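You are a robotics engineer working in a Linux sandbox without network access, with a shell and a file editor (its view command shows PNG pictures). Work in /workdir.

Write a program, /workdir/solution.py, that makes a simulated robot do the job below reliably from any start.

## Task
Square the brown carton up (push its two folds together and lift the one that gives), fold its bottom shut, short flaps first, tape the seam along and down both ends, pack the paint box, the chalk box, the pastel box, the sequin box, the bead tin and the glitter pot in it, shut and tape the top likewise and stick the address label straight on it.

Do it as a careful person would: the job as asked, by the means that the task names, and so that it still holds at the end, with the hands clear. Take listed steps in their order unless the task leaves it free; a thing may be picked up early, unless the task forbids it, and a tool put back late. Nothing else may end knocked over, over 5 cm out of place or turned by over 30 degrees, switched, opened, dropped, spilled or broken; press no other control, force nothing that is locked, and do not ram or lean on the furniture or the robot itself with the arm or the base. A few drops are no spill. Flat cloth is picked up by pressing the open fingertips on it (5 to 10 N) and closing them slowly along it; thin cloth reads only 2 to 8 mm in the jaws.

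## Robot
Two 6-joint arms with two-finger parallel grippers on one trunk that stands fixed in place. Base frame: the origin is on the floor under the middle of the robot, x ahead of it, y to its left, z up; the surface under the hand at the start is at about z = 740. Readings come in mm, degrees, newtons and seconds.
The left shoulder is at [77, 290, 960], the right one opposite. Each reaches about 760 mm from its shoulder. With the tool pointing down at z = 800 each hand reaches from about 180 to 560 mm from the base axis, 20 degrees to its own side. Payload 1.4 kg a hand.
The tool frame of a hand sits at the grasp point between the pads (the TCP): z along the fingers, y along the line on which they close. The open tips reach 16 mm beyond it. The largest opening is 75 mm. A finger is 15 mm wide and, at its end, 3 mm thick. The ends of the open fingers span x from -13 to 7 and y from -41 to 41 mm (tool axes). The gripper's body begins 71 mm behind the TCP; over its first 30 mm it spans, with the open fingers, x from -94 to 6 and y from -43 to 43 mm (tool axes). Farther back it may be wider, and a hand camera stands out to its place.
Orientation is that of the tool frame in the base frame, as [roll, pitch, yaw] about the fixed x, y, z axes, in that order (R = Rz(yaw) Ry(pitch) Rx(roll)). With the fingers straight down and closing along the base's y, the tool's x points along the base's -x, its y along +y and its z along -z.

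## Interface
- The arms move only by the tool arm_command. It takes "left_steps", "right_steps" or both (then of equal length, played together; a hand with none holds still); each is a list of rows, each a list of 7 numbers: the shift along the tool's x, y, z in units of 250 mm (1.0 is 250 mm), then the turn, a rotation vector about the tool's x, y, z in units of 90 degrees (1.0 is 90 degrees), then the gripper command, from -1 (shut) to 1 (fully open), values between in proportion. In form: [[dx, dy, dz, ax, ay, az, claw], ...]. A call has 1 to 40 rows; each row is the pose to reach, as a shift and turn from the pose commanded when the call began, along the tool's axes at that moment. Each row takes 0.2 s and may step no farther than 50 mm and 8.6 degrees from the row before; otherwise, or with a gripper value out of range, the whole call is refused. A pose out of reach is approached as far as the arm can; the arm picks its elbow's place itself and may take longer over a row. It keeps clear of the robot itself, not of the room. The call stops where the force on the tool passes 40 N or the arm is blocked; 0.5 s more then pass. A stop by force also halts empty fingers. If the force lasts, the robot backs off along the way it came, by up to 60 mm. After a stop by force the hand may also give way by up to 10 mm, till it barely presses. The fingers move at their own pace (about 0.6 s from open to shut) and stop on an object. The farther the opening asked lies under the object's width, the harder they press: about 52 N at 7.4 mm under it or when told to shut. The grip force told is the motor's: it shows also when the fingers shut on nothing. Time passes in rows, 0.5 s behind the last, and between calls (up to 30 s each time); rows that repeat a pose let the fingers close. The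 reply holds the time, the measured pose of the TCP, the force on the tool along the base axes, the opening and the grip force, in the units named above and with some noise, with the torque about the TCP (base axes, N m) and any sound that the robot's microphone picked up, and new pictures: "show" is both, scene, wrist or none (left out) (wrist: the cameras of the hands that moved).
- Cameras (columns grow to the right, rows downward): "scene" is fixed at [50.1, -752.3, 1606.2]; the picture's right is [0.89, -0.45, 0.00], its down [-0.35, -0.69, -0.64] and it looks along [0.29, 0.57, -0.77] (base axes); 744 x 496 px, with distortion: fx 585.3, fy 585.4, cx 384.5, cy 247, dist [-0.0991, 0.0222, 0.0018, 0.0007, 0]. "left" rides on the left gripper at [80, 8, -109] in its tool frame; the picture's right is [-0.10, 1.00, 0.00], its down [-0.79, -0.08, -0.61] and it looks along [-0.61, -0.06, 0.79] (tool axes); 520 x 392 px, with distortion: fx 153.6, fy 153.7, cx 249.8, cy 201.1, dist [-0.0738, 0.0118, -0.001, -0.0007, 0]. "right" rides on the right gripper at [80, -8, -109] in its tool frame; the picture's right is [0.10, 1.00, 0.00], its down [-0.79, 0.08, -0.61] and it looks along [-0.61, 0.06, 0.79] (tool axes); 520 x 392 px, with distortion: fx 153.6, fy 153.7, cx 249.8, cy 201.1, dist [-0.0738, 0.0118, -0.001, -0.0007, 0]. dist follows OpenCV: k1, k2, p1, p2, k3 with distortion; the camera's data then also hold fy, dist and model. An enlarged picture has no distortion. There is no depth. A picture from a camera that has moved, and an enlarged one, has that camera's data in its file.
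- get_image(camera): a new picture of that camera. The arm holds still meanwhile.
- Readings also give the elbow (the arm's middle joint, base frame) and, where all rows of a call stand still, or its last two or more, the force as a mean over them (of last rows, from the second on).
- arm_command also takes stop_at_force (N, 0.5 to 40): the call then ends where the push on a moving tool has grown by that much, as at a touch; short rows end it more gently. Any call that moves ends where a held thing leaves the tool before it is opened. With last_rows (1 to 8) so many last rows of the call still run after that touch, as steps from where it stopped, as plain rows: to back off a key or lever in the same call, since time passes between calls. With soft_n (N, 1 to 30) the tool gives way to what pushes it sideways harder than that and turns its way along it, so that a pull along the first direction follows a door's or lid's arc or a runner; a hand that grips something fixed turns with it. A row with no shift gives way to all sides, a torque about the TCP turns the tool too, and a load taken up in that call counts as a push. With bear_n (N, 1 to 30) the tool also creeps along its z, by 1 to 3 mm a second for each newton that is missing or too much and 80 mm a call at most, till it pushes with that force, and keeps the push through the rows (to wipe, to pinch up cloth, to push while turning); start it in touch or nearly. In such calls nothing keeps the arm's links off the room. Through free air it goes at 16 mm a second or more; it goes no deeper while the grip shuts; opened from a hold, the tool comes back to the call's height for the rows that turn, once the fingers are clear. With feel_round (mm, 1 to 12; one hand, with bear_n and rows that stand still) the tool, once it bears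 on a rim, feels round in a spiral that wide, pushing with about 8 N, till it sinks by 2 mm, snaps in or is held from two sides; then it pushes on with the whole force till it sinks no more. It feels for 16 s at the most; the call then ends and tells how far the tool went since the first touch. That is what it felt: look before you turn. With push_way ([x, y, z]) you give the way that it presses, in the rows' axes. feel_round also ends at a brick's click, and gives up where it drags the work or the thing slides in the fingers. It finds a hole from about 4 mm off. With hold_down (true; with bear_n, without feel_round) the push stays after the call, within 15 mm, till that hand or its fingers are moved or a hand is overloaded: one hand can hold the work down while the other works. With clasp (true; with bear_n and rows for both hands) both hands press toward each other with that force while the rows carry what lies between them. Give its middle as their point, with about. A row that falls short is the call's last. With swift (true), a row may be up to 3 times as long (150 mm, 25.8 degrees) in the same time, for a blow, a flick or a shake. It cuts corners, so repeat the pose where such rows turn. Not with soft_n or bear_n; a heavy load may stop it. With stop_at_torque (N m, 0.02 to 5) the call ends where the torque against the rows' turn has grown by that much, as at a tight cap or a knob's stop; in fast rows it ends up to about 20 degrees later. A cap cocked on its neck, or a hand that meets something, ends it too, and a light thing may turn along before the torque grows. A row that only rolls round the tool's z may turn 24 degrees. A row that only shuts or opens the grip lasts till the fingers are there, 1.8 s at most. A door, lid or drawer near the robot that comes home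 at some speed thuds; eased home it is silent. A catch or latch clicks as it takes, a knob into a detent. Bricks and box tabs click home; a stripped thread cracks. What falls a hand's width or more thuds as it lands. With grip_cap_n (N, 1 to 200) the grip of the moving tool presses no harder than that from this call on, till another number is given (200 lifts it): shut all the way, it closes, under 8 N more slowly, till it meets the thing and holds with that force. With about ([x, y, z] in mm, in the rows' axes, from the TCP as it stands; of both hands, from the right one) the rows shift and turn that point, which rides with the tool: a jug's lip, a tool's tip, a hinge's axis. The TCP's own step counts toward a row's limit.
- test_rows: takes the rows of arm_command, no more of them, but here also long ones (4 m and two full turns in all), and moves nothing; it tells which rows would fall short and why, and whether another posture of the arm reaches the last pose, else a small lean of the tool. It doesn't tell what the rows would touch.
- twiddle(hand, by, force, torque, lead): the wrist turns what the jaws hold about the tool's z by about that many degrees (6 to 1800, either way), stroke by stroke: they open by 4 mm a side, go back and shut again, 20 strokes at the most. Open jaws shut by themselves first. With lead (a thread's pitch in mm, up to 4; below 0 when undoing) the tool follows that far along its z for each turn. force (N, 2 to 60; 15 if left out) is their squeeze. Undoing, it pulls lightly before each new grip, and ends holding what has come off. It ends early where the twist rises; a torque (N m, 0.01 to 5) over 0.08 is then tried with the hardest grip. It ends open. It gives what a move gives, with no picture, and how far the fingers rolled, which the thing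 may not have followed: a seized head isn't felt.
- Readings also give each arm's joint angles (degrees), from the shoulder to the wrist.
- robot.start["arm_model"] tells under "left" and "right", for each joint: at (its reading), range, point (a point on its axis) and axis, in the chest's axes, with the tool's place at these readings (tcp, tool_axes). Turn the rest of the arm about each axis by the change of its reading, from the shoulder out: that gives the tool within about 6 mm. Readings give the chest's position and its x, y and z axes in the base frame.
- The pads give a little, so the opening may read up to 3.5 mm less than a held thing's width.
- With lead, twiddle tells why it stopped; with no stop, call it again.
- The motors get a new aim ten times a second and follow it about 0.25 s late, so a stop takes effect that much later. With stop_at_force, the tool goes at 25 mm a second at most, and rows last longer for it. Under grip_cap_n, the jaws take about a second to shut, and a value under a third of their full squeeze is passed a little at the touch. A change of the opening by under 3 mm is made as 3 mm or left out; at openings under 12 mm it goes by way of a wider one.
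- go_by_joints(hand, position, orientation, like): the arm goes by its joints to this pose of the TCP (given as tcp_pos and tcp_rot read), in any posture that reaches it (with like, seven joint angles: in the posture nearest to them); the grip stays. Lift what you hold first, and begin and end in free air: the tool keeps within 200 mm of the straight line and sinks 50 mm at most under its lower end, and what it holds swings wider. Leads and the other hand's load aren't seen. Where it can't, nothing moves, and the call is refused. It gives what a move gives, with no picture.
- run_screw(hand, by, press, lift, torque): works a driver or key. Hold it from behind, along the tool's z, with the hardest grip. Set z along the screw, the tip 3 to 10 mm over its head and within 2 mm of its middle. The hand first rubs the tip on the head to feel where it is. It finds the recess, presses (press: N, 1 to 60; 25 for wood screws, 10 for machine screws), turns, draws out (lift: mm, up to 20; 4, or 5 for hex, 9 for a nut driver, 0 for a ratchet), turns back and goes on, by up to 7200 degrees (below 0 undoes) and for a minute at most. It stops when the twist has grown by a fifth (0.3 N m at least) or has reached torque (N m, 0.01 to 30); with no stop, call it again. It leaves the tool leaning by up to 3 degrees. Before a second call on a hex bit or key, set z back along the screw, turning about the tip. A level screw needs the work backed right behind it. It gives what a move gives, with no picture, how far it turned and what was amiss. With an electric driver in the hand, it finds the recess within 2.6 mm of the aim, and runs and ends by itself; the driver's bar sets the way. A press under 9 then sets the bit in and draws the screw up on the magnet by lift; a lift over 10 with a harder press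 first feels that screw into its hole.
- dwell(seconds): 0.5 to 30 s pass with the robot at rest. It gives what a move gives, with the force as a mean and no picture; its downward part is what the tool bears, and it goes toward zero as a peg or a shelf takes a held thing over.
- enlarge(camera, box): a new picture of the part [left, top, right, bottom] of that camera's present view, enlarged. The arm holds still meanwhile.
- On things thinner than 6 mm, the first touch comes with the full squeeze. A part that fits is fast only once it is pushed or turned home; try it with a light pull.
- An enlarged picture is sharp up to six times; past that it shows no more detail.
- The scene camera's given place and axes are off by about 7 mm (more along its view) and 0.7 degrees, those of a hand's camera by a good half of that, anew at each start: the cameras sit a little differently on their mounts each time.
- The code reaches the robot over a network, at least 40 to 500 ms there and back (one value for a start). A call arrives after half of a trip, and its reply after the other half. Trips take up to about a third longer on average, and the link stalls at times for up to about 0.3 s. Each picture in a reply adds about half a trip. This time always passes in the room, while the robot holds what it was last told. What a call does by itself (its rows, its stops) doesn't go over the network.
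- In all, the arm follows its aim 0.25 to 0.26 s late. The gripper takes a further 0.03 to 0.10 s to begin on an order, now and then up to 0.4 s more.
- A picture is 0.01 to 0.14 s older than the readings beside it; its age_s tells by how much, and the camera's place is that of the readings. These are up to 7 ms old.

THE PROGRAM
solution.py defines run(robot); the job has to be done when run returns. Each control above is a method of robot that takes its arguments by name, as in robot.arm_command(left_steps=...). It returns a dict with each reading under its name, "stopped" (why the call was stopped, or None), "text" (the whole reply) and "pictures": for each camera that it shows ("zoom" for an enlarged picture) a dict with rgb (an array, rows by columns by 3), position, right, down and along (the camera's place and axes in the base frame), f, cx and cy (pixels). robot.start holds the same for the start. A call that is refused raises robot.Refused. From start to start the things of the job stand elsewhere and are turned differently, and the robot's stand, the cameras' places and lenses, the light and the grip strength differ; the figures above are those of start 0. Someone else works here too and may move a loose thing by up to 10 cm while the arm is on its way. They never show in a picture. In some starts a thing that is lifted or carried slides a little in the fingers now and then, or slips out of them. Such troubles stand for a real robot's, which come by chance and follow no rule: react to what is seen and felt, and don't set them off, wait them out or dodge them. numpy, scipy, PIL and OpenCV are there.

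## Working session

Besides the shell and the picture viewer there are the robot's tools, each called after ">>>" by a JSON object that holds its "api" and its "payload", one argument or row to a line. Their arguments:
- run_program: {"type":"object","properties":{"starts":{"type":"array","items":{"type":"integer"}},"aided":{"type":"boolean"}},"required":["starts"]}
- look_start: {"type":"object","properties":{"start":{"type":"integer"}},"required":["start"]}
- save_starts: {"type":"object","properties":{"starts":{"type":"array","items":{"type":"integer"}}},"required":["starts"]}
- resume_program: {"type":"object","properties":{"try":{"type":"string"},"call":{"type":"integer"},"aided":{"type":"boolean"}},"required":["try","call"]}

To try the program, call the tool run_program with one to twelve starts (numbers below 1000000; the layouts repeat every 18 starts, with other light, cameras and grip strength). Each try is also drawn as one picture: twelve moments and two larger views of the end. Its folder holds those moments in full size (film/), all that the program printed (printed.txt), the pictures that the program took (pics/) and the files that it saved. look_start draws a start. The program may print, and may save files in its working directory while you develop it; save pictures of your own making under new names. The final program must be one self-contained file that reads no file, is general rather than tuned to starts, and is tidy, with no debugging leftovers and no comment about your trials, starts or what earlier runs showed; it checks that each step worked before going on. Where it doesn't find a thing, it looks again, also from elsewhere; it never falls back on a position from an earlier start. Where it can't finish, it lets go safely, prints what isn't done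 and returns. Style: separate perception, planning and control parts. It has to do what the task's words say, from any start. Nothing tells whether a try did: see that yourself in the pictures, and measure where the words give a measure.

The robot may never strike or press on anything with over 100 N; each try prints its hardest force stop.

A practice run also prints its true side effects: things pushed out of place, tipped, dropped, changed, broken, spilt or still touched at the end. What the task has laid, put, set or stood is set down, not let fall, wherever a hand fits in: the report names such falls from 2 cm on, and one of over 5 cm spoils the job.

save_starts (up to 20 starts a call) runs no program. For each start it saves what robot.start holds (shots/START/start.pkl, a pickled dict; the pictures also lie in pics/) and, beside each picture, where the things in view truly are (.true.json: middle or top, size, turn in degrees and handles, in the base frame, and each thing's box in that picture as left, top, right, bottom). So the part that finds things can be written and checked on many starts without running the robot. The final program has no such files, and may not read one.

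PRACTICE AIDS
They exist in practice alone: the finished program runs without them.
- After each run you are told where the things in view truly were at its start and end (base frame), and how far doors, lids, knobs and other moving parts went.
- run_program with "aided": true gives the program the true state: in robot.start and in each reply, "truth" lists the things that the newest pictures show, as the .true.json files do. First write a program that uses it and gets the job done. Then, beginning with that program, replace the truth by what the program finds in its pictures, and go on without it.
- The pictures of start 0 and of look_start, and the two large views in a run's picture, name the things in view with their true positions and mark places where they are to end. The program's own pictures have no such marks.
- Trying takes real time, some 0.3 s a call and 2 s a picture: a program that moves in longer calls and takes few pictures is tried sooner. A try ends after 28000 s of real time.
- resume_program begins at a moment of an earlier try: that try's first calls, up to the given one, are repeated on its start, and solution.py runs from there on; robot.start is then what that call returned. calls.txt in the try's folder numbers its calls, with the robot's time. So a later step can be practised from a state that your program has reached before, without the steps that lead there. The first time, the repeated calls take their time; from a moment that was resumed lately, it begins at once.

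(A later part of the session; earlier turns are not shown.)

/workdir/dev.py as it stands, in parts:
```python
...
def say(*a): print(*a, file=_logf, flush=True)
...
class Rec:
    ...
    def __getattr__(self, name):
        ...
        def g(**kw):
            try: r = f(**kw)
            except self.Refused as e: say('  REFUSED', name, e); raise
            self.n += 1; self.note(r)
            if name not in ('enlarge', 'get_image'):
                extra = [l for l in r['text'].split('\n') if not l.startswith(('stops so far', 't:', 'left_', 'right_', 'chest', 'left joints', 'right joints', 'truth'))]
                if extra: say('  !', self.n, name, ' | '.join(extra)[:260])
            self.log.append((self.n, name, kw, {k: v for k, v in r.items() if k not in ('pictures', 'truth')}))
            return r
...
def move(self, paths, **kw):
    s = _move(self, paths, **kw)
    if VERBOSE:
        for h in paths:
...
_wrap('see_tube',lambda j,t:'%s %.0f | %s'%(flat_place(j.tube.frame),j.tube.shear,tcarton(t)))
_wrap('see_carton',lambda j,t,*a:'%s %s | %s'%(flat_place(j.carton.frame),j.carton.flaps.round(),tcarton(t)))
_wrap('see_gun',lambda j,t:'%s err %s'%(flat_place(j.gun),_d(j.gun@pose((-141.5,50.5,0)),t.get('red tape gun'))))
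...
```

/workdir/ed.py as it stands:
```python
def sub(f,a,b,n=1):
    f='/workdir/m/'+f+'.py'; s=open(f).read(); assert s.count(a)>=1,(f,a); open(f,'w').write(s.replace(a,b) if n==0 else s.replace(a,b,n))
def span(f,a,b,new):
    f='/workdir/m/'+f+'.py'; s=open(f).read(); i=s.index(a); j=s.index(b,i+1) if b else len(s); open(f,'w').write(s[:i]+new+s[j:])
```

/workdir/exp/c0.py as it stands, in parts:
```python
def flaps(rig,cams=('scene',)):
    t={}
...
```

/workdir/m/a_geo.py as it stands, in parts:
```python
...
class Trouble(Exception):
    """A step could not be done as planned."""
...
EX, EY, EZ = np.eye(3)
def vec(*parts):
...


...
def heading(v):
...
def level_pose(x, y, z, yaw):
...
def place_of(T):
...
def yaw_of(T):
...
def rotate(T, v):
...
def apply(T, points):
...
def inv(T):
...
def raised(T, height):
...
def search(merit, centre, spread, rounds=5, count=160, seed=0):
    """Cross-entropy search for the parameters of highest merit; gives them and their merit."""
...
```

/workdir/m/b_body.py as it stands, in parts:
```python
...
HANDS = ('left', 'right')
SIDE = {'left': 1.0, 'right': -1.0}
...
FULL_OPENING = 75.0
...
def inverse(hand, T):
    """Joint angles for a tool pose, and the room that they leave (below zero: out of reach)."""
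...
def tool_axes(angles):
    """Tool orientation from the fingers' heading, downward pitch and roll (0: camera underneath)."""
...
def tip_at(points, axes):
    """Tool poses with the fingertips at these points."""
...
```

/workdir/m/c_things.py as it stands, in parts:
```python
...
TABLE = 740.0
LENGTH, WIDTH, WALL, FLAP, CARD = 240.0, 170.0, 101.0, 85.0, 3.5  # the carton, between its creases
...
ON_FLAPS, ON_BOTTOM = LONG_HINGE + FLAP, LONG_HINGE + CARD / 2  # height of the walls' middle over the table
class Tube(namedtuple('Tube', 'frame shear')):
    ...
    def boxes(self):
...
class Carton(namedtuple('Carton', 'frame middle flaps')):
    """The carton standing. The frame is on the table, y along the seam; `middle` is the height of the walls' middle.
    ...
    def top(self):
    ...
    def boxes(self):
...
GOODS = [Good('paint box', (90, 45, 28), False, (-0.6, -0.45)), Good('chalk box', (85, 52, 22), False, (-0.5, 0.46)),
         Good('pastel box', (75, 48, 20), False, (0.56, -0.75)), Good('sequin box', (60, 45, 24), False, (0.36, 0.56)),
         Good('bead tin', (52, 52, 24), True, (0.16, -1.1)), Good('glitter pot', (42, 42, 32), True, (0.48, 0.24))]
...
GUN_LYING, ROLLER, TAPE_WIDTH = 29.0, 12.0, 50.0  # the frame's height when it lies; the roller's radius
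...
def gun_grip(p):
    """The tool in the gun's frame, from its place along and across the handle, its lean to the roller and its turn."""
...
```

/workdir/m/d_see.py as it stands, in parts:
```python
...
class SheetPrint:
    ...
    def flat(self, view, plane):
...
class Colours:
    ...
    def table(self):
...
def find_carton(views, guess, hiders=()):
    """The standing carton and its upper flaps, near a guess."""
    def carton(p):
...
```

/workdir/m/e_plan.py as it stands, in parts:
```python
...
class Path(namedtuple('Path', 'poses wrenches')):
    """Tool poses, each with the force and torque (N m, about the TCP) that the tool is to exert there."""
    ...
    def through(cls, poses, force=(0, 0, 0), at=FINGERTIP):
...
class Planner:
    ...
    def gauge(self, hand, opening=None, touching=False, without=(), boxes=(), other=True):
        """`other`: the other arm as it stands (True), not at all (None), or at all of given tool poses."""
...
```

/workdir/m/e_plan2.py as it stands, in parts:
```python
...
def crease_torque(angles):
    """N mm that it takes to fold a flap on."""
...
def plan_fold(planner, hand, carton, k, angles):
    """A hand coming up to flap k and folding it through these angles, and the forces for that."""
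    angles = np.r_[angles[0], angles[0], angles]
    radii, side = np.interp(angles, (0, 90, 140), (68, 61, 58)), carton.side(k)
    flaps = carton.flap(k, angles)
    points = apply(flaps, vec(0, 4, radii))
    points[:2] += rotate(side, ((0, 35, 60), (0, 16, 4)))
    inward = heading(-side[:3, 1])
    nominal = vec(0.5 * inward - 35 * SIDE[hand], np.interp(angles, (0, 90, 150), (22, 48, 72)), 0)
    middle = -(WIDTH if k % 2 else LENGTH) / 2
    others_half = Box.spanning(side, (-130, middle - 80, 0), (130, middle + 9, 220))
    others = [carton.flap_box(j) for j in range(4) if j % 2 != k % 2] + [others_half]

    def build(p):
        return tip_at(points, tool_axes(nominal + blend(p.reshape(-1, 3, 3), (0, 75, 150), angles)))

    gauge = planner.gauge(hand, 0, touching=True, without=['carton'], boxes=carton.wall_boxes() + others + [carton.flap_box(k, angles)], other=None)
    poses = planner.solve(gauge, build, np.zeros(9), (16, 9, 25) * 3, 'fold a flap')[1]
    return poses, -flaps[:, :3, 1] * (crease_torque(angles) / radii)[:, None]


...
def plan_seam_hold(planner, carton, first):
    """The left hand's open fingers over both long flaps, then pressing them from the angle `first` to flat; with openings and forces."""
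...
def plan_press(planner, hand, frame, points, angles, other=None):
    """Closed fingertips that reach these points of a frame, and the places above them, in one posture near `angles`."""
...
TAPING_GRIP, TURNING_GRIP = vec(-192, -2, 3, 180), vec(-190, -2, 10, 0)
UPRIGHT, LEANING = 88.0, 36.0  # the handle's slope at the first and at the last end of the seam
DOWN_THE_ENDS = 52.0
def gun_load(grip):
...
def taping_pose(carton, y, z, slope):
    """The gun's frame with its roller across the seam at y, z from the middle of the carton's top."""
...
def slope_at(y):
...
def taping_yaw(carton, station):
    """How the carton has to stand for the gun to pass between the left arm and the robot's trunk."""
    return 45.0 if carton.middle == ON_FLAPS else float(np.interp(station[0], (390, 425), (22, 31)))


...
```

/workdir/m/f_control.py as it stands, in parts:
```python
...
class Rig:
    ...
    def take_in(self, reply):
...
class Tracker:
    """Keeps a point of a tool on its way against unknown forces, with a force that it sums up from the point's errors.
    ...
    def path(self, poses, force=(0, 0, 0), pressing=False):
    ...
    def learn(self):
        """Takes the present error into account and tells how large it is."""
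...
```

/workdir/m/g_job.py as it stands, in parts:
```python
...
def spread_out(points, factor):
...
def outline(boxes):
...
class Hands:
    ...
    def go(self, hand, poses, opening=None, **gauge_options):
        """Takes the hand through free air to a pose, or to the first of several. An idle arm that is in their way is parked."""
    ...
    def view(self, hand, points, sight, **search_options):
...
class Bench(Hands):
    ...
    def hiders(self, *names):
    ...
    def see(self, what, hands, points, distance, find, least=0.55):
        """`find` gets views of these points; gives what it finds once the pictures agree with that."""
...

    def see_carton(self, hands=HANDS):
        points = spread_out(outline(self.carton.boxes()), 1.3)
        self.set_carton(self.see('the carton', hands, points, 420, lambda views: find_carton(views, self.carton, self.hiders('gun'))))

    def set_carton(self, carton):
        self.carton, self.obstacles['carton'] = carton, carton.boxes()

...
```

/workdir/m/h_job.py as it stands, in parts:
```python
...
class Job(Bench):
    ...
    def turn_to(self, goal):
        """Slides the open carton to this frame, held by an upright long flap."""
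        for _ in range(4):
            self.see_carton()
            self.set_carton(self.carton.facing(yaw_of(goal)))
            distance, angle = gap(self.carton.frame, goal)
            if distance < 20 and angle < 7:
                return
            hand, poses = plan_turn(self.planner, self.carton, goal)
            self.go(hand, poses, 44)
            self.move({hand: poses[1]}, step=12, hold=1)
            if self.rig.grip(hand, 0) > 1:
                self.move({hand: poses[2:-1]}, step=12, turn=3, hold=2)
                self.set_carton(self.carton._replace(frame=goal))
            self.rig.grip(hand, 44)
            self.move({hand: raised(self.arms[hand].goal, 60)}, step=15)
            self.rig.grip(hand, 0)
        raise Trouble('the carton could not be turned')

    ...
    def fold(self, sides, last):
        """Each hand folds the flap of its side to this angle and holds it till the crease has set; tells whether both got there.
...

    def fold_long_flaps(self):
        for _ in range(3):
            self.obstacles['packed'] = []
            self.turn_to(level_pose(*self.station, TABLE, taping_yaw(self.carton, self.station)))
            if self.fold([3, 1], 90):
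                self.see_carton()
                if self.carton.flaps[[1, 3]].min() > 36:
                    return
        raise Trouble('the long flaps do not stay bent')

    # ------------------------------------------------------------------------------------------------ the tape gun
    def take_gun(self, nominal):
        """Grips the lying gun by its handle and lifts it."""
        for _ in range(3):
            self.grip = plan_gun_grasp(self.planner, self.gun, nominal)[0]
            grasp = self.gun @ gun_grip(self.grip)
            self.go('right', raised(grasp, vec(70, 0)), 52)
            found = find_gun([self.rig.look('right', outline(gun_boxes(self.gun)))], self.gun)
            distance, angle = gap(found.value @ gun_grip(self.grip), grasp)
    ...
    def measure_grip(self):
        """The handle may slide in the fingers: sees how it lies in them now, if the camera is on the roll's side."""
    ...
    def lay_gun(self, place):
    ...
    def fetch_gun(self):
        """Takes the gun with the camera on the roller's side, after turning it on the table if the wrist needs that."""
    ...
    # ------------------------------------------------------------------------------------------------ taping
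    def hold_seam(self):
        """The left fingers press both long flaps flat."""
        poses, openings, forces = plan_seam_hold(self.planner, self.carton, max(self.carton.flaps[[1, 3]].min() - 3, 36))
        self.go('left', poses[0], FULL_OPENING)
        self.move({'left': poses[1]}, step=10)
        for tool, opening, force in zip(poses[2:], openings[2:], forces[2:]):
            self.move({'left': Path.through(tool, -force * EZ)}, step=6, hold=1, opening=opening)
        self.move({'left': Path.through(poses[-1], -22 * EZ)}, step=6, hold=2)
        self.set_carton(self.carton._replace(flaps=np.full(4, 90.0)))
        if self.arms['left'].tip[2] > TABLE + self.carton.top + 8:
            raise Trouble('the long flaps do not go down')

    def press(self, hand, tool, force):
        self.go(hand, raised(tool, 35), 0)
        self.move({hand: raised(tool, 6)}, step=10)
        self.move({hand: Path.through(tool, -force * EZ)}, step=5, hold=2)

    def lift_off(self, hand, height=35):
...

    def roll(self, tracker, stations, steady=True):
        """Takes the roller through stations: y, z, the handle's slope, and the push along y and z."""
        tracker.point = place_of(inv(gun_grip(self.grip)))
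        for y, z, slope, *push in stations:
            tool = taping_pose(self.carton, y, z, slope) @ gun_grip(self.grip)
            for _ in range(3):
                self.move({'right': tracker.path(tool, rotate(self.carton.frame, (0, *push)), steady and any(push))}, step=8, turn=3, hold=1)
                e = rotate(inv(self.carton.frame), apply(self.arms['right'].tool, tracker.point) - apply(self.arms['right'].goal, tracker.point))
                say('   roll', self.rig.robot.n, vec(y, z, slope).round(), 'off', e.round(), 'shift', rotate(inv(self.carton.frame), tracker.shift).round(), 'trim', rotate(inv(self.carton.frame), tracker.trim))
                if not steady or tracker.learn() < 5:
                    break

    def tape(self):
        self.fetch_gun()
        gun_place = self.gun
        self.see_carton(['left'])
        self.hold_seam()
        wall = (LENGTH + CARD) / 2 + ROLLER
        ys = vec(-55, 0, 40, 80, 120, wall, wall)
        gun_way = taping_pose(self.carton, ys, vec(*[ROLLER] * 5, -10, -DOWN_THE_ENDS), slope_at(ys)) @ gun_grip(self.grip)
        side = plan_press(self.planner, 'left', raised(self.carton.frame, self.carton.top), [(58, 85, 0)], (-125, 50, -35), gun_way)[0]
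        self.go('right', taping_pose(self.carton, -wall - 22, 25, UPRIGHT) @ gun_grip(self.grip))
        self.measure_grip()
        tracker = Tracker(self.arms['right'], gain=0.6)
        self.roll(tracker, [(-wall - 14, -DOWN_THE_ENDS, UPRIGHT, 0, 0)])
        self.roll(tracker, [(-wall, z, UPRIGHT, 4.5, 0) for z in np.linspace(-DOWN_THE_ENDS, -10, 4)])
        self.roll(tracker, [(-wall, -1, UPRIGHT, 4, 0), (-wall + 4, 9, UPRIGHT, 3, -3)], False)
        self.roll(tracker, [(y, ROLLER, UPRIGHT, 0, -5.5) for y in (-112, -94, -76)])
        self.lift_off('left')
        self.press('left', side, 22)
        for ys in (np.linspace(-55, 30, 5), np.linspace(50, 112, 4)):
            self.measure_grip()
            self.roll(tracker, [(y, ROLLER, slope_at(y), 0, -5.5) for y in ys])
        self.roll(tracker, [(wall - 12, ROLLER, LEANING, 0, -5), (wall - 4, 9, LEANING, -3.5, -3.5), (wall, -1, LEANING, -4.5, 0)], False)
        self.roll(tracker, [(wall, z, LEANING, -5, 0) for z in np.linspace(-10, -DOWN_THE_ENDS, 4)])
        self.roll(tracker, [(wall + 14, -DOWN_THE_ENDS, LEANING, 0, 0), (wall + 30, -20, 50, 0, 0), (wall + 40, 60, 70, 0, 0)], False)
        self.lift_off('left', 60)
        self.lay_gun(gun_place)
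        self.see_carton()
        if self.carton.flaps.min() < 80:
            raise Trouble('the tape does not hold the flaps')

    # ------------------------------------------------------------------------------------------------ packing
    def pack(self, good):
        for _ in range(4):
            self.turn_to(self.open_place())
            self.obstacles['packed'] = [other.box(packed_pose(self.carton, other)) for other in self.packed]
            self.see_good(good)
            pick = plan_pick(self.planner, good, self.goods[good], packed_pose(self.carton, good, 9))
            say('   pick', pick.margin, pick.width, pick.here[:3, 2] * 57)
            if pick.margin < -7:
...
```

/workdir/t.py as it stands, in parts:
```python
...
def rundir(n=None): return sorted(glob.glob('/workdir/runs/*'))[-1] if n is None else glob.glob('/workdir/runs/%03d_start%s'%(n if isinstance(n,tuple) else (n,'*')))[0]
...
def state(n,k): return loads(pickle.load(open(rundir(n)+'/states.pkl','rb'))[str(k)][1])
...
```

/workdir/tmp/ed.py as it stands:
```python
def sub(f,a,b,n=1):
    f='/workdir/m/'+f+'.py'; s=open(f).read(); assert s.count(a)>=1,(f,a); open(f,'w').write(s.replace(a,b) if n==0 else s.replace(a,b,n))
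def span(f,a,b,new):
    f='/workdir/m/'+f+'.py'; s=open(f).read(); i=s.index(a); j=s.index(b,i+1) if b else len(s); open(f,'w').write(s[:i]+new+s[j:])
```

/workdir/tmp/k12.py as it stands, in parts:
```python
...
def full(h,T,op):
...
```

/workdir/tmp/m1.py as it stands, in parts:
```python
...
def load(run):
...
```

```bash
cd /workdir; sed -n '110,$p' m/b_body.py | head -24; cat > tmp/g1.py <<'E'
from t import *
job=state(64,14)[0]; pl=job.planner
for g in GOODS: pl.obstacles[g.name]=[]
pl.obstacles['packed']=[]; pl.obstacles['gun']=[]
R=job.arms['right']; R.opening=22; R.load=gun_load(TAPING_GRIP)
wall=(LENGTH+CARD)/2+ROLLER
def trial(x,y,yaw,middle,lean,beta=3,verbose=False):
    c=Carton(level_pose(x,y,TABLE,yaw),middle,np.full(4,90.)); pl.obstacles['carton']=c.boxes()
    grip=vec(-192,-2,beta,180); R.load=gun_load(grip)
    ys=vec(-55,0,40,80,120,wall,wall)
    way=taping_pose(c,ys,vec(*[ROLLER]*5,-10,-52),np.interp(ys,(-76,95),(88,lean)))@gun_grip(grip)
    q,room=inverse('right',way); own=pl.gauge('right',22,touching=True,without=['carton'],other=None)(q)
    g=pl.gauge('left',0,touching=True,other=way); top=raised(c.frame,c.top)
    def build(p): return (top@tip_at(vec(np.clip(p[:,3],42,78),np.clip(p[:,4],-100,112),0),tool_axes(p[:,:3])))[:,None]
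    def merit(p):
        q,room=inverse('left',build(p)); return np.minimum(g(q).min(-1),2*(room.min(-1)-4))
    b,m=max((search(merit,c0,(30,15,50,15,40),7,120) for c0 in ((-125,50,-35,60,85),(-120,75,30,60,40),(-130,70,-90,60,60))),key=lambda r:r[1])
    print(x,y,yaw,'lean',lean,'b',beta,'| right room %.0f free %.0f | left %.0f'%(room.min(),own.min(),m),b.round())
if __name__=='__main__':
    for x,y in ((400,-50),(400,-110),(437,-33)):
        for yaw in (15,25,35):
            for lean in (26,36,44): trial(x,y,yaw,ON_BOTTOM,lean)
E
time ./py tmp/g1.py
```

```text
TIP_BALLS, CAMERA_BALLS, FOREARM_BALLS, UPPER_ARM_BALLS = 4, 3, 5, 4


def arm_balls(hand, q, carried):
    """Centres and radii of the balls that ride with the tool, then of the forearm's and the upper arm's."""
    frames = link_frames(hand, q)
    root, elbow, wrist = (place_of(frames[k])[..., None, :] for k in (1, 2, 3))
    fore = wrist + (elbow - wrist) * np.linspace(0, 1, FOREARM_BALLS)[:, None]
    upper = elbow + (root - elbow) * np.linspace(0.25, 1, UPPER_ARM_BALLS)[:, None]
    centres = np.concatenate([apply_each(frames[-1], carried[:, :3]), fore, upper], -2)
    return centres, np.r_[carried[:, 3], [45.0] * (FOREARM_BALLS + UPPER_ARM_BALLS)]


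class Calibration:
    """How the true poses of tools and cameras differ from what the motors read.

    For each arm: the joints' offsets, the error left at the TCP in a usual posture, the base's tilt, and the camera's shift and turn.
    """
    SPREAD = np.tile([1, 0.7, 0.7, 3, 1.2, 2.5] + [5, 5, 4] + [0.5, 0.5] + [2.5] * 3 + [0.3] * 3, 2)
    USUAL = vec(20, 20, 95, 65, 90, 20)

    def __init__(self, values=np.zeros(len(SPREAD))):
        self.values, self.offsets, self.bases, self.mounts = values, {}, {}, {}
400 -50 15 lean 26 b 3 | right room 20 free -23 | left -16 [-102.   35.  -19.   62.  135.]
400 -50 15 lean 36 b 3 | right room 22 free 12 | left -15 [-99.  51. -25.  88. 137.]
400 -50 15 lean 44 b 3 | right room 24 free 36 | left -28 [-103.   61.  -11.   67.  133.]
400 -50 25 lean 26 b 3 | right room 26 free -24 | left 3 [-107.   39.  -14.   95.  112.]
400 -50 25 lean 36 b 3 | right room 28 free 10 | left -3 [-115.   56.  -20.   79.  128.]
400 -50 25 lean 44 b 3 | right room 30 free 25 | left -7 [-124.   39.  -16.   82.  125.]
400 -50 35 lean 26 b 3 | right room 22 free -25 | left 8 [-118.   22.  -10.   79.  127.]
400 -50 35 lean 36 b 3 | right room 25 free -2 | left 16 [-119.   44.  -25.   78.  121.]
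400 -50 35 lean 44 b 3 | right room 28 free 6 | left 16 [-146.   59. -205.   78.  130.]
400 -110 15 lean 26 b 3 | right room 22 free -23 | left 3 [-116.   42.  -19.   78.  145.]
400 -110 15 lean 36 b 3 | right room 24 free 11 | left -18 [-119.   23.   -9.   77.  122.]
400 -110 15 lean 44 b 3 | right room 25 free 35 | left -29 [-117.   45.  -28.   78.  121.]
400 -110 25 lean 26 b 3 | right room 22 free -24 | left 16 [-123.   45.  -26.   78.  116.]
400 -110 25 lean 36 b 3 | right room 25 free 10 | left 11 [-119.   34.  -58.   77.  113.]
400 -110 25 lean 44 b 3 | right room 27 free 25 | left 7 [-126.   24. -108.   76.  140.]
400 -110 35 lean 26 b 3 | right room 12 free -25 | left 18 [-133.   53.  -33.   78.  103.]
400 -110 35 lean 36 b 3 | right room 17 free -2 | left 18 [-133.   59.  -38.   78.  109.]
400 -110 35 lean 44 b 3 | right room 21 free 6 | left 18 [-147.   46.  -19.   78.  115.]
437 -33 15 lean 26 b 3 | right room 18 free -11 | left -11 [-102.   34.  -24.   72.  153.]
437 -33 15 lean 36 b 3 | right room 25 free 21 | left -20 [-102.   49.  -11.   77.  131.]
437 -33 15 lean 44 b 3 | right room 27 free 44 | left -32 [-108.   59.    0.   67.  115.]
437 -33 25 lean 26 b 3 | right room 30 free -25 | left 3 [-109.   34.  -16.   82.  132.]
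437 -33 25 lean 36 b 3 | right room 32 free 10 | left -10 [-122.   57.  -12.   85.  126.]
437 -33 25 lean 44 b 3 | right room 34 free 34 | left -20 [-121.   40.  -19.   78.  148.]
437 -33 35 lean 26 b 3 | right room 25 free -25 | left 12 [-112.   33.  -23.   76.  118.]
437 -33 35 lean 36 b 3 | right room 28 free 9 | left 15 [-129.   29.    2.   78.  116.]
437 -33 35 lean 44 b 3 | right room 30 free 32 | left 9 [-122.   23.  -97.   78.  117.]
real	0m45.625s
user	0m37.233s
sys	0m8.207s
```

```bash
cd /workdir; sed -e 's/np.clip(p\[:,3\],42,78),np.clip(p\[:,4\],-100,112)/60+0*p[:,3],88/' -e '/^if __name__/,$d' tmp/g1.py > tmp/g2.py; cat >> tmp/g2.py <<'E'
for x,y in ((389,-50),(389,-110),(425,-50),(425,-110)):
    for yaw in (30,35,40):
        for lean in (42,): trial(x,y,yaw,ON_BOTTOM,lean)
    for yaw in (40,47):
        for lean in (36,42): trial(x,y,yaw,ON_FLAPS,lean)
E
time ./py tmp/g2.py
```

```text
389 -50 30 lean 42 b 3 | right room 30 free 2 | left 3 [-131.   23.    2.   40.   29.]
389 -50 35 lean 42 b 3 | right room 27 free -7 | left 9 [-134.   35.  -20.   35.    2.]
389 -50 40 lean 42 b 3 | right room 23 free -14 | left 9 [-140.   36.  -19.   56.   61.]
389 -50 40 lean 36 b 3 | right room 36 free 20 | left 3 [-137.   19.    1.   55.   58.]
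389 -50 40 lean 42 b 3 | right room 38 free 30 | left 3 [-134.   19.   -4.   57.   56.]
389 -50 47 lean 36 b 3 | right room 36 free 11 | left 10 [-149.   37.  -23.   54.   72.]
389 -50 47 lean 42 b 3 | right room 40 free 22 | left 10 [-156.   38.  -24.   57.   67.]
389 -110 30 lean 42 b 3 | right room 23 free 2 | left 9 [-133.   34.  -17.   57.   41.]
389 -110 35 lean 42 b 3 | right room 20 free -7 | left 10 [-150.   37.  -23.   57.   75.]
389 -110 40 lean 42 b 3 | right room 17 free -14 | left 10 [-162.   39.  -30.   62.  102.]
389 -110 40 lean 36 b 3 | right room 35 free 24 | left 10 [-149.   37.  -24.   73.   71.]
389 -110 40 lean 42 b 3 | right room 38 free 36 | left 10 [-157.   34.   -9.   70.   81.]
389 -110 47 lean 36 b 3 | right room 30 free 22 | left 10 [-164.   39.  -29.   44.   80.]
389 -110 47 lean 42 b 3 | right room 29 free 36 | left 10 [-165.   40.  -32.   55.   89.]
425 -50 30 lean 42 b 3 | right room 31 free 27 | left -8 [-126.   28.  -15.   38.   71.]
425 -50 35 lean 42 b 3 | right room 27 free 27 | left 6 [-133.   28.   -2.   59.  102.]
425 -50 40 lean 42 b 3 | right room 23 free 22 | left 10 [-142.   36.  -20.   57.   37.]
425 -50 40 lean 36 b 3 | right room 39 free 44 | left -3 [-130.   34. -146.   60.   46.]
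425 -50 40 lean 42 b 3 | right room 42 free 53 | left 1 [-139.   40. -150.   61.   57.]
425 -50 47 lean 36 b 3 | right room 35 free 39 | left 9 [-142.   37.  -22.   60.   64.]
425 -50 47 lean 42 b 3 | right room 40 free 50 | left 10 [-152.   37.  -23.   64.   85.]
425 -110 30 lean 42 b 3 | right room 23 free 27 | left -1 [-137.   39. -153.   63.   45.]
425 -110 35 lean 42 b 3 | right room 20 free 27 | left 9 [-137.   36.  -19.   47.   47.]
425 -110 40 lean 42 b 3 | right room 16 free 22 | left 10 [-156.   38.  -24.   74.   81.]
425 -110 40 lean 36 b 3 | right room 35 free 51 | left 9 [-149.   32.   -1.   60.  111.]
425 -110 40 lean 42 b 3 | right room 38 free 62 | left 9 [-135.   35.  -19.   74.   41.]
425 -110 47 lean 36 b 3 | right room 30 free 51 | left 10 [-161.   39.  -27.   67.   95.]
425 -110 47 lean 42 b 3 | right room 29 free 61 | left 10 [-157.   38.  -26.   59.   90.]
real	0m47.983s
user	0m39.479s
sys	0m8.418s
```

```bash
cd /workdir; ./py - <<'E'
from ed import *
sub('e_plan2','''    """A hand coming up to flap k and folding it through these angles, and the forces for that."""
    angles = np.r_[angles[0], angles[0], angles]
    radii, side = np.interp(angles, (0, 90, 140), (68, 61, 58)), carton.side(k)''','''    """A hand coming up to flap k and folding it through these angles, and the forces for that.

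    At first the tips also rub down the flap, which presses the light carton on the table.
    """
    angles = np.r_[angles[0], angles[0], angles]
    radii, side = np.interp(angles, (0, 12, 35, 90, 140), (76, 69, 62, 60, 58)), carton.side(k)''')
sub('e_plan2','''    return poses, -flaps[:, :3, 1] * (crease_torque(angles) / radii)[:, None]''',
'''    rub = np.interp(angles, (35, 70), (0.6, 0))[:, None]
    return poses, -(flaps[:, :3, 1] + rub * flaps[:, :3, 2]) * (crease_torque(angles) / radii)[:, None]''')
sub('e_plan2','UPRIGHT, LEANING = 88.0, 36.0','UPRIGHT, LEANING = 88.0, 40.0')
sub('e_plan2','return 45.0 if carton.middle == ON_FLAPS else float(np.interp(station[0], (390, 425), (22, 31)))','return 47.0 if carton.middle == ON_FLAPS else float(np.interp(station[0], (390, 425), (32, 39)))')
span('g_job','    def see_carton(','    def set_carton','''    def see_carton(self, hands=HANDS, low=None):
        """The hand named by `low` adds a low view along the seam, in which the long flaps stand out."""
        points = spread_out(outline(self.carton._replace(flaps=np.minimum(self.carton.flaps, 40)).boxes()), 1.3)
        views = [self.view(low, points, (yaw_of(self.carton.frame) - 90 * SIDE[low], 22, 360, 0))] if low else []
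        self.set_carton(self.see('the carton', hands, points, 420, lambda more: find_carton(views + more, self.carton, self.hiders('gun'))))

''')
sub('h_job','if distance < 20 and angle < 7:','if distance < 16 and angle < 5:')
span('h_job','    def fold_long_flaps','    # ------------------------------------------------------------------------------------------------ the tape gun','''    def fold_long_flaps(self):
        self.obstacles['packed'] = []
        for _ in range(4):
            self.see_carton(low='left')
            if self.carton.flaps[[1, 3]].min() > 43:
                return
            if self.carton.flaps[[1, 3]].max() < 25:
                self.turn_to(level_pose(*self.station, TABLE, taping_yaw(self.carton, self.station)))
            self.fold([3, 1], 90)
        raise Trouble('the long flaps do not stay bent')

''')
span('h_job','    def hold_seam','    def press(self','''    def hold_seam(self):
        """The left fingers press both long flaps flat."""
        self.fold_long_flaps()
        poses, openings, forces = plan_seam_hold(self.planner, self.carton, min(self.carton.flaps[[1, 3]].min() - 3, 75))
        self.go('left', poses, FULL_OPENING)
        self.move({'left': poses[1]}, step=10, hold=1)
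        for tool, opening, force in zip(poses[2:], openings[2:], forces[2:]):
            self.move({'left': Path.through(tool, -force * EZ)}, step=6, hold=1, opening=opening)
        self.move({'left': Path.through(poses[-1], -22 * EZ)}, step=6, hold=2)
        self.set_carton(self.carton._replace(flaps=np.full(4, 90.0)))
        self.see_carton(['right'], low='right')
        if self.carton.flaps[[1, 3]].min() < 76:
            raise Trouble('the long flaps do not go down')
        self.set_carton(self.carton._replace(flaps=np.full(4, 90.0)))

''')
span('h_job','    def roll(self','    # ------------------------------------------------------------------------------------------------ packing','''    def roll(self, tracker, stations, steady=True):
        """Takes the roller through stations: y, z, the handle's slope, and the push along y and z.

        Tape that is laid is heard to come off the roll; where it is not, the roller presses harder.
        """
        tracker.point, silent = place_of(inv(gun_grip(self.grip))), 0
        for y, z, slope, *push in stations:
            tool, self.rig.heard = taping_pose(self.carton, y, z, slope) @ gun_grip(self.grip), ''
            force = rotate(self.carton.frame, (0, *push)) * (1 + 0.15 * min(silent, 3))
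            for _ in range(3):
                self.move({'right': tracker.path(tool, force, steady and any(push))}, step=8, turn=3, hold=1)
                e = rotate(inv(self.carton.frame), apply(self.arms['right'].tool, tracker.point) - apply(self.arms['right'].goal, tracker.point))
                say('   roll', self.rig.robot.n, vec(y, z, slope).round(), 'off', e.round(), 'shift', rotate(inv(self.carton.frame), tracker.shift).round(), 'trim', rotate(inv(self.carton.frame), tracker.trim), self.rig.heard)
                if not steady or tracker.learn() < 5:
                    break
            if 'snap' in self.rig.heard and any(push):
                raise Trouble('the tape broke off too soon')
            silent = 0 if 'rip' in self.rig.heard else silent + 1

    def tape(self):
        self.hold_seam()
        self.fetch_gun()
        gun_place, wall = self.gun, (LENGTH + CARD) / 2 + ROLLER
        ys = vec(-55, 0, 40, 80, 120, wall, wall)
        gun_way = taping_pose(self.carton, ys, vec(*[ROLLER] * 5, -10, -DOWN_THE_ENDS), slope_at(ys)) @ gun_grip(self.grip)
        side = plan_press(self.planner, 'left', raised(self.carton.frame, self.carton.top), [(59, 87, 0)], (-140, 38, -20), gun_way)[0]
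        self.go('right', taping_pose(self.carton, -wall - 22, 25, UPRIGHT) @ gun_grip(self.grip))
        self.measure_grip()
        tracker = Tracker(self.arms['right'], gain=0.6)
        self.roll(tracker, [(-wall - 14, -DOWN_THE_ENDS - 5, UPRIGHT, 0, 0)])
        self.roll(tracker, [(-wall, z, UPRIGHT, 4.5, 0) for z in np.linspace(-DOWN_THE_ENDS - 5, -12, 4)])
        self.roll(tracker, [(-wall, -4, UPRIGHT, 3.8, 0), (-wall + 4, 7, UPRIGHT, 2, -3.5)], False)
        self.roll(tracker, [(y, ROLLER, UPRIGHT, 0, -5.5) for y in (-114, -95, -76)])
        self.lift_off('left')
        self.press('left', side, 22)
        for ys in (np.linspace(-55, 30, 5), np.linspace(50, 112, 4)):
            self.measure_grip()
            self.roll(tracker, [(y, ROLLER, slope_at(y), 0, -5.5) for y in ys])
        self.roll(tracker, [(wall - 12, ROLLER, LEANING, 0, -5), (wall - 4, 9, LEANING, -3.5, -3.5), (wall, -1, LEANING, -4.5, 0)], False)
        self.roll(tracker, [(wall, z, LEANING, -5, 0) for z in np.linspace(-10, -DOWN_THE_ENDS, 4)])
        self.roll(tracker, [(wall + 14, -DOWN_THE_ENDS, LEANING, 0, 0), (wall + 30, -20, 50, 0, 0), (wall + 40, 60, 70, 0, 0)], False)
        self.lift_off('left', 60)
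        self.lay_gun(gun_place)
        self.see_carton(low='left')
        if self.carton.flaps[[1, 3]].min() < 76:
            raise Trouble('the tape does not hold the flaps')

''')
E
sed -i "s/if extra: say/if extra and not extra[0].startswith('heard: rip'): say/" dev.py
sed -i "s/lambda j,t,\*a:'%s %s | %s'/lambda j,t,*a:'%s %s | %s'/" dev.py
sed -n '/^def find_good/,/^def find_gun/p;/^def label_white/,$p' m/d_see.py; cat id; cat ideal.py 2>/dev/null | head -80
```

```text
def find_good(views, good, guess=None, reach=0.0, hiders=()):
    """The frame of one of the goods: anywhere on the table's left, or within reach of a guess."""
    def its_look(view):
        colours = Colours(view)
        own = colours.like(good.tint, 0.35)
        return np.maximum(own, np.minimum(closed(np.maximum(own, colours.white()), view, 12), 0.6))

    def shape(p, more=0.0):
        return [good.solid(lying(p), more)]

    places = sweep_over(range(150, 800, 15), range(0, 620, 15), (0,))
    if guess is not None:
        places = flat_place(guess) * (1, 1, 0) + sweep_over(*[np.arange(-reach, reach + 1, 12)] * 2, (0,))
    colours = [Colours(view) for view in views]
    own, table = ([Evidence(view, marks(c), hiders, 0.25) for view, c in zip(views, colours)]
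                  for marks in (lambda c: np.maximum(c.like(good.tint, 0.55), 0), lambda c: np.maximum(c.table(), 0)))
    within, around = (lambda p, r=r: [drum(lying(p), r, 0, good.size[2])] for r in (good.size[0] / 2, good.size[0] / 2 + 25))
    coloured = 2 * covering(own, within)(places) - covering(own, around)(places)
    ring = covering(table, around)(places) - covering(table, within)(places)
    place = places[np.argmax(np.minimum(coloured, 1.5 * ring))]
    starts = place + sweep_over((-12, 0, 12), (-12, 0, 12), (0,) if good.round else range(0, 180, 15))
    found = locate(views, [(its_look, shape)], starts, (7, 7, 10), hiders)
    best = found.value[None]
    share = covering(own, shape)(best)[0] / max(sum(e.sums(shape(best), e.seen)[0] for e in own), 1)
    return Found(lying(found.value), min(found.agreement, 4 * share), found.shown)


def find_gun(views, guess=None, hiders=()):
def label_white(view):
    return closed(Colours(view).white(), view, 14)


def find_label(views, guess=None, hiders=()):
    """The frame of the label on its feeder."""
    def frame(p):
        return lying(p, FEEDER_HEIGHT)

    def both(p):
        return [label_corners(frame(p)), feeder_box(frame(p)).corners()]

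    if guess is None:
        starts = sweep_over(range(500, 860, 20), range(-650, -180, 20), range(-40, 41, 20))
    else:
        starts = flat_place(guess) * (1, 1, 0) + sweep_over(range(-120, 121, 15), range(-120, 121, 15), range(-45, 46, 15))
    terms = [(label_white, lambda p: both(p)[:1]), (lambda view: 0.6 * np.maximum(Colours(view).dark(), np.minimum(label_white(view), 0)), both)]
    found = locate(views, terms, starts, (10, 10, 8), hiders)
    return found._replace(value=frame(found.value))
#!/bin/bash
# ./id layoutsA layoutsB [until]
cd /workdir; timeout 560 ./py ideal.py $1 $3 > tmp/i1.txt 2>&1 & timeout 560 ./py ideal.py $2 $3 > tmp/i2.txt 2>&1; wait; cut -c1-220 tmp/i1.txt tmp/i2.txt
# offline: the whole job in an ideal world, to see whether everything can be planned
exec(open("/workdir/t.py").read())
import traceback
src=open('/workdir/dry2.py').read()
L=pickle.load(open('/workdir/tmp/layouts.pkl','rb'))
_d=lambda *a:None
def say(*a):
    if a[0] in ("   stage",) or a[0]=="   pick" and a[1]<0: print(STEP,*a)
class Fake:
    n=0; fresh={}
    class Refused(Exception): pass
    def __init__(s,n):
        s.start=pickle.load(open(f'/workdir/shots/{n}/start.pkl','rb')); s.T={}; s.o={'left':75,'right':75}; s.m={}; s.calls=s.pics=s.rows=0; s.width=None
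        for h in s.o: s.T[h]=pose(s.start[h+'_tcp_pos'],Rotation.from_euler('xyz',s.start[h+'_tcp_rot'],degrees=True).as_matrix()); s.m[h]=inv(s.T[h])@camera_pose(s.start['pictures'][h])
    def r(s):
        d=dict(stopped=None,text='t: 0',t=0); s.calls+=1
        for h,T in s.T.items():
            a=s.job.arms[h]; T=s.real.get(h,T) if hasattr(s,'real') else T
            d.update({h+'_tcp_pos':T[:3,3],h+'_tcp_rot':Rotation.from_matrix(T[:3,:3]).as_euler('xyz',degrees=True),h+'_wrist_force':[0,0,0],h+'_opening':s.o[h]})
        return d
    def arm_command(s,**k):
        for h in s.T:
            if h+'_steps' in k:
                w=np.array(k[h+'_steps']); P=pose(w[:,:3]*250,from_rotvec(w[:,3:6]*90)); d,a=gap(np.concatenate([pose()[None],P[:-1]]),P); s.rows+=len(w)
                if d.max()>50 or a.max()>8.6 or len(w)>40: print('ROW TOO LONG',d.max(),a.max(),len(w),STEP)
                s.T[h]=s.T[h]@P[-1]; s.o[h]=max(37.5*(w[-1,6]+1),s.width(h))
        return s.r()
    def go_by_joints(s,hand,position,orientation,**k): return s.r()
    def __getattr__(s,n):
        if n=='real': raise AttributeError
        return lambda **k:s.r()
def world(n):
    global find_tube,find_carton,find_gun,find_label,find_good,find_grip,STEP
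    t=L[n]; R=Fake(n); job=R.job=Job(R); F=lambda v:Found(v,1,1); P=lambda k,z,d=0:level_pose(*t[k]['centre'][:2],z,t[k]['yaw']+d)
    tube=Tube(P('brown carton',TABLE,90),2); gun=P('red tape gun',TABLE+GUN_LYING)@pose((141.5,-50.5,0))
    find_tube=lambda v,g=None,h=():F(g or tube); find_carton=lambda v,g,h=():F(g); find_gun=lambda v,g=None,h=():F(gun if g is None else g)
    find_label=lambda v,g=None,h=():F(P('address label',815,90)); find_good=lambda v,good,guess=None,reach=0,hiders=():F(P(good.name,TABLE) if guess is None else guess)
    find_grip=lambda v,tool,g:g
    def look(hand,points): R.pics+=1
    job.rig.look=look
    def width(h):
        a=job.arms[h]; p=place_of(a.goal); c=[0]
        if a.load.weight and R.o[h]>0: return R.o[h] if a.asked_opening==0 else 0
        if h=='right' and job.gun is not None and norm(apply(inv(job.gun),p)-(-192,32.5,0))<15: c.append(21)
        c+=[g.size[1 if g.round or abs(f[:3,1]@a.goal[:3,1])>0.7 else 0]-1 for g,f in job.goods.items() if h=='left' and job.obstacles[g.name] and norm(p-place_of(f))<45]
        if job.carton is not None and any(job.carton.flap_box(k).distance(p[None])[0]<2 for k in(1,3)): c.append(3)
        if job.label is not None and hasattr(job,'pinch'): c.append(0.3)
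        return max(c)
    R.width=width
    mv=job.rig.move
    def ideal_move(paths,**o):
        s=mv(paths,**o)
        for h in paths: a=job.arms[h]; a.read=a.sent
        for h,a in job.arms.items(): a.tool=a.goal
        return s
    job.rig.move=ideal_move
    edge=SHEETS[n]; job.sheet=sheet_plane(*edge); job.obstacles['sheet']=sheet_boxes(job.sheet); job.obstacles['unknown']=[block((140,-900,TABLE),(1200,900,850))]
    for a in job.arms.values(): a.adrift=False
    return job,R
SHEETS=pickle.load(open('/workdir/tmp/sheets.pkl','rb'))
_solve=Planner.solve; MARG={}
def solve(self,gauge,build,centre,spread,what,cost=None,least=-3.0):
    b,P=_solve(self,gauge,build,centre,spread,what,cost,-99); q,room=inverse(gauge.hand,P); m=(room.min()-4,gauge(q).min())
    if min(m)<least:
        try: b,P=_solve(self,gauge,build,centre,spread,what,cost,least); q,room=inverse(gauge.hand,P); m=(room.min()-4,gauge(q).min())
        except Trouble: pass
    if min(m)<LIM: print('   ',STEP,gauge.hand[0],what,'room %.0f@%d free %.0f@%d'%(m[0],room.argmin(),m[1],gauge(q).argmin()),b.round(),q[room.argmin()].round() if m[0]<0 else '')
    return b,P
Planner.solve=solve; LIM=float(os.environ.get('LIM',-1))
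if __name__=='__main__':
    for n in map(int,sys.argv[1].split(',')):
        job,R=world(n); t0=time.time(); print('layout',n)
        for STEP,(name,f) in list(enumerate(job.steps()))[1:int(sys.argv[2]) if len(sys.argv)>2 else None]:
            try: f()
            except Exception as e: print('  FAIL',STEP,name,repr(e),[ (x.name,x.lineno) for x in traceback.extract_tb(e.__traceback__)][1:]); break
        print('  station',job.station,'calls',R.calls,'rows',R.rows,'pics',R.pics,'%.0fs'%(time.time()-t0))
```

```bash
cd /workdir; ls exp tmp/*.py | tr '\n' ' '; grep -ln -i label exp/* tmp/*.py old/* 2>/dev/null
```

```text
tmp/c1.py tmp/d1.py tmp/ed.py tmp/f1.py tmp/f10.py tmp/f11.py tmp/f2.py tmp/f3.py tmp/f4.py tmp/f5.py tmp/f6.py tmp/f7.py tmp/f8.py tmp/f9.py tmp/g1.py tmp/g2.py tmp/g3.py tmp/g4.py tmp/g5.py tmp/g6.py tmp/h.py tmp/k.py tmp/k1.py tmp/k10.py tmp/k11.py tmp/k12.py tmp/k2.py tmp/k3.py tmp/k4.py tmp/k5.py tmp/k6.py tmp/k9.py tmp/l.py tmp/lay.py tmp/m1.py tmp/m2.py tmp/m3.py tmp/m4.py tmp/m5.py tmp/m6.py tmp/m7.py tmp/m8.py tmp/o1.py tmp/o2.py tmp/p1.py tmp/p2.py tmp/p3.py tmp/p4.py tmp/p5.py tmp/p6.py tmp/s1.py tmp/s2.py tmp/s3.py tmp/s4.py tmp/s5.py tmp/s6.py tmp/s7.py tmp/sh.py tmp/t1.py tmp/v1.py  exp: c0.py cal4.py e1.py e10.py e11.py e12.py e13.py e14.py e15.py e16.py e17.py e18.py e19.py e2.py e20.py e21.py e22.py e23.py e24.py e3.py e4.py e5.py e6.py e7.py e8.py e9.py flipdbg.py g0.py l0.py s1.py s2.py snap.py snap2.py x1.py x2.py exp/e23.py
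exp/l0.py
exp/s2.py
tmp/f7.py
tmp/lay.py
tmp/p5.py
tmp/p6.py
```

```bash
cd /workdir; cat > tmp/g3.py <<'E'
from t import *
def tips(run,k,c,a,b):
    job=state(run,k)[0]; L=pickle.load(open(rundir(run)+'/log.pkl','rb')); F=inv(c)
    for n,name,kw,r in L:
        if a<=n<=b and 'left_tcp_pos' in r:
            job.rig.take_in(r); o=[n,r['t']]
            for h,A in job.arms.items():
                o+=[h[0],apply(F,A.tip).round(),'F',rotate(F,A.force).round(),'hp',vec(heading(rotate(F,A.tool[:3,2])),np.degrees(np.arcsin(-A.tool[2,2]))).round()]
            print(*o)
if __name__=='__main__':
    tips(65,15,level_pose(406,-47.5,TABLE+53.25+51.5,24.2),600,613)
    print(); tips(59,5,level_pose(398,-52,TABLE+136.5+51.5,45),174,188)
E
./py tmp/g3.py | sed 's/\. / /g; s/\.\]/]/g; s/  */ /g; s/\[ /[/g'
```

```text
600 1291.4 l [124 -0 129] F [-9 4 -2] hp [-122 17] r [-134 -46 229] F [0 -1 -0] hp [21 60]
601 1293.7 l [123 -0 129] F [-2 1 -0] hp [-122 17] r [-124 1 128] F [2 0 3] hp [21 28]
602 1295.3 l [105 0 69] F [1 -0 1] hp [-123 16] r [-105 1 73] F [-1 1 2] hp [21 27]
603 1296.4 l [91 2 65] F [5 -4 -1] hp [-122 16] r [-91 -0 65] F [-2 0 -1] hp [21 28]
604 1297.9 l [76 1 63] F [-1 2 1] hp [-124 19] r [-77 2 64] F [-6 -1 -1] hp [22 29]
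605 1299.1 l [70 -0 62] F [10 -2 0] hp [-124 22] r [-73 3 49] F [-9 -1 1] hp [24 33]
606 1300.5 l [56 0 56] F [-0 5 2] hp [-125 25] r [-62 4 41] F [-9 -0 3] hp [25 35]
607 1301.8 l [39 -2 46] F [5 -0 3] hp [-128 27] r [-49 5 33] F [-9 -1 4] hp [25 35]
608 1303.1 l [22 4 30] F [-4 5 4] hp [-131 30] r [-39 4 24] F [-7 1 1] hp [25 37]
609 1304.3 l [12 6 12] F [-2 2 4] hp [-134 33] r [-20 1 25] F [-4 -1 8] hp [23 36]
610 1305.6 l [17 8 -0] F [-6 4 4] hp [-135 39] r [-12 2 20] F [-5 -0 5] hp [23 38]
611 1306.5 l [17 7 0] F [-1 1 5] hp [-135 39] r [-12 3 19] F [-4 -1 11] hp [23 38]
612 1327.1 l [17 8 -0] F [-0 1 4] hp [-135 39] r [-12 2 19] F [-4 -1 10] hp [23 38]
613 1331.2 l [123 -0 129] F [-10 4 -2] hp [-123 16] r [-126 3 126] F [1 0 -2] hp [21 28]

174 407.8 l [119 -0 130] F [-0 1 0] hp [-139 20] r [-142 18 164] F [-0 -0 -1] hp [-5 60]
175 410.1 l [119 -0 130] F [-1 1 0] hp [-139 20] r [-127 -3 128] F [2 -2 3] hp [13 22]
176 411.8 l [103 -2 68] F [3 -3 1] hp [-139 19] r [-108 -4 73] F [-2 1 -1] hp [13 22]
177 412.9 l [88 -3 66] F [3 -3 1] hp [-139 19] r [-94 -4 65] F [-3 1 -1] hp [13 22]
178 414.3 l [72 -2 66] F [5 -3 1] hp [-140 22] r [-78 -3 65] F [-6 0 -1] hp [14 24]
179 415.6 l [66 -2 62] F [4 3 0] hp [-140 27] r [-66 -1 58] F [-7 0 1] hp [15 26]
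180 416.9 l [57 -6 56] F [4 5 2] hp [-139 31] r [-54 -2 51] F [-8 1 2] hp [15 28]
181 418.3 l [39 -6 44] F [1 6 3] hp [-142 34] r [-43 -1 41] F [-5 1 4] hp [16 30]
182 419.5 l [29 -6 31] F [2 5 2] hp [-144 37] r [-35 -1 30] F [-4 1 3] hp [16 32]
183 420.8 l [23 -7 19] F [4 -5 6] hp [-145 40] r [-30 -1 15] F [-6 3 3] hp [17 35]
184 421.9 l [20 -6 3] F [-2 1 4] hp [-146 44] r [-24 -8 7] F [-2 0 6] hp [14 39]
185 422.8 l [20 -6 3] F [0 -2 4] hp [-146 44] r [-24 -8 5] F [-0 1 4] hp [14 39]
186 443.4 l [19 -5 1] F [1 -1 4] hp [-146 44] r [-24 -8 5] F [-1 0 4] hp [15 39]
187 447.5 l [121 -2 129] F [-4 2 -3] hp [-139 20] r [-126 -4 126] F [-0 1 -4] hp [13 22]
188 450.8 l [-7 156 165] F [1 -1 1] hp [-87 58] r [-126 -4 126] F [1 0 -0] hp [13 22]
```

```bash
cd /workdir; cat exp/l0.py | head -40; ./py - <<'E'
import pickle
L=pickle.load(open('tmp/layouts.pkl','rb')); S=pickle.load(open('tmp/sheets.pkl','rb'))
for n in sorted(L):
    t=L[n]; f=lambda k:(*map(int,t[k]['centre'][:2]),int(t[k]['yaw'])) if k in t else None
    print(n,'sheet',[round(float(v)) for v in S[n]] if n in S else None,'label',f('address label'),'gun',f('red tape gun'),'carton',f('brown carton'),'seq',f('sequin box'))
E
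```

```text
def lab(rig,cams=ALL):
    t={}
    for cam in cams: t.update({k['name']:k for k in rig.robot.get_image(camera=cam)['truth']})
    k=t.get('address label'); say('   TRUTH',k and {a:b for a,b in k.items() if a not in('box','name')},[n for n in t if 'label' in n and n!='address label']); return k
0 sheet [539, -149, 0] label (602, -460, -83) gun (350, -508, 13) carton (262, -102, -89) seq (472, 220, -160)
1 sheet [577, -144, 0] label (642, -438, -98) gun (392, -452, 21) carton (397, -84, -95) seq (646, 139, 13)
2 sheet [603, -63, 0] label (668, -367, -80) gun (443, -417, 3) carton (382, -3, -107) seq (547, 358, -8)
3 sheet [646, 9, 0] label (711, -349, -59) gun (434, -377, 8) carton (392, 69, -82) seq (384, 454, -22)
4 sheet [641, -166, 0] label (681, -525, -95) gun (446, -473, 23) carton (441, -61, -110) seq (589, 113, 129)
5 sheet [567, 19, 0] label (650, -284, -123) gun (397, -307, -2) carton (363, 83, -77) seq (571, 346, 66)
6 sheet [619, 52, 0] label (684, -284, -91) gun (407, -289, 23) carton (317, 112, -75) seq (511, 255, 106)
7 sheet [702, -91, 0] label (749, -414, -75) gun (513, -397, 9) carton (470, -42, -87) seq (727, 240, -93)
8 sheet [658, -2, 0] label (723, -356, -96) gun (495, -343, 20) carton (483, 58, -79) seq (677, 294, -21)
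9 sheet [588, -90, 0] label (653, -460, -90) gun None carton (398, -30, -90) seq (610, 275, 21)
10 sheet [588, -40, 0] label (653, -410, -90) gun None carton (398, 20, -90) seq (439, 323, -130)
11 sheet None label (603, -360, -90) gun None carton None seq (483, 455, 138)
12 sheet None label (728, -326, -77) gun None carton None seq (587, 509, 92)
13 sheet [537, -95, 0] label (602, -434, -56) gun None carton (297, -35, -83) seq (498, 208, -178)
14 sheet [538, -140, 0] label (603, -510, -90) gun None carton (348, -80, -90) seq (556, 249, -107)
15 sheet None label (663, -337, -88) gun None carton None seq (541, 222, -72)
16 sheet None label (730, -405, -105) gun None carton None seq (528, 240, -170)
17 sheet [626, 40, 0] label (691, -325, -106) gun None carton (392, 100, -71) seq (614, 420, 68)
```

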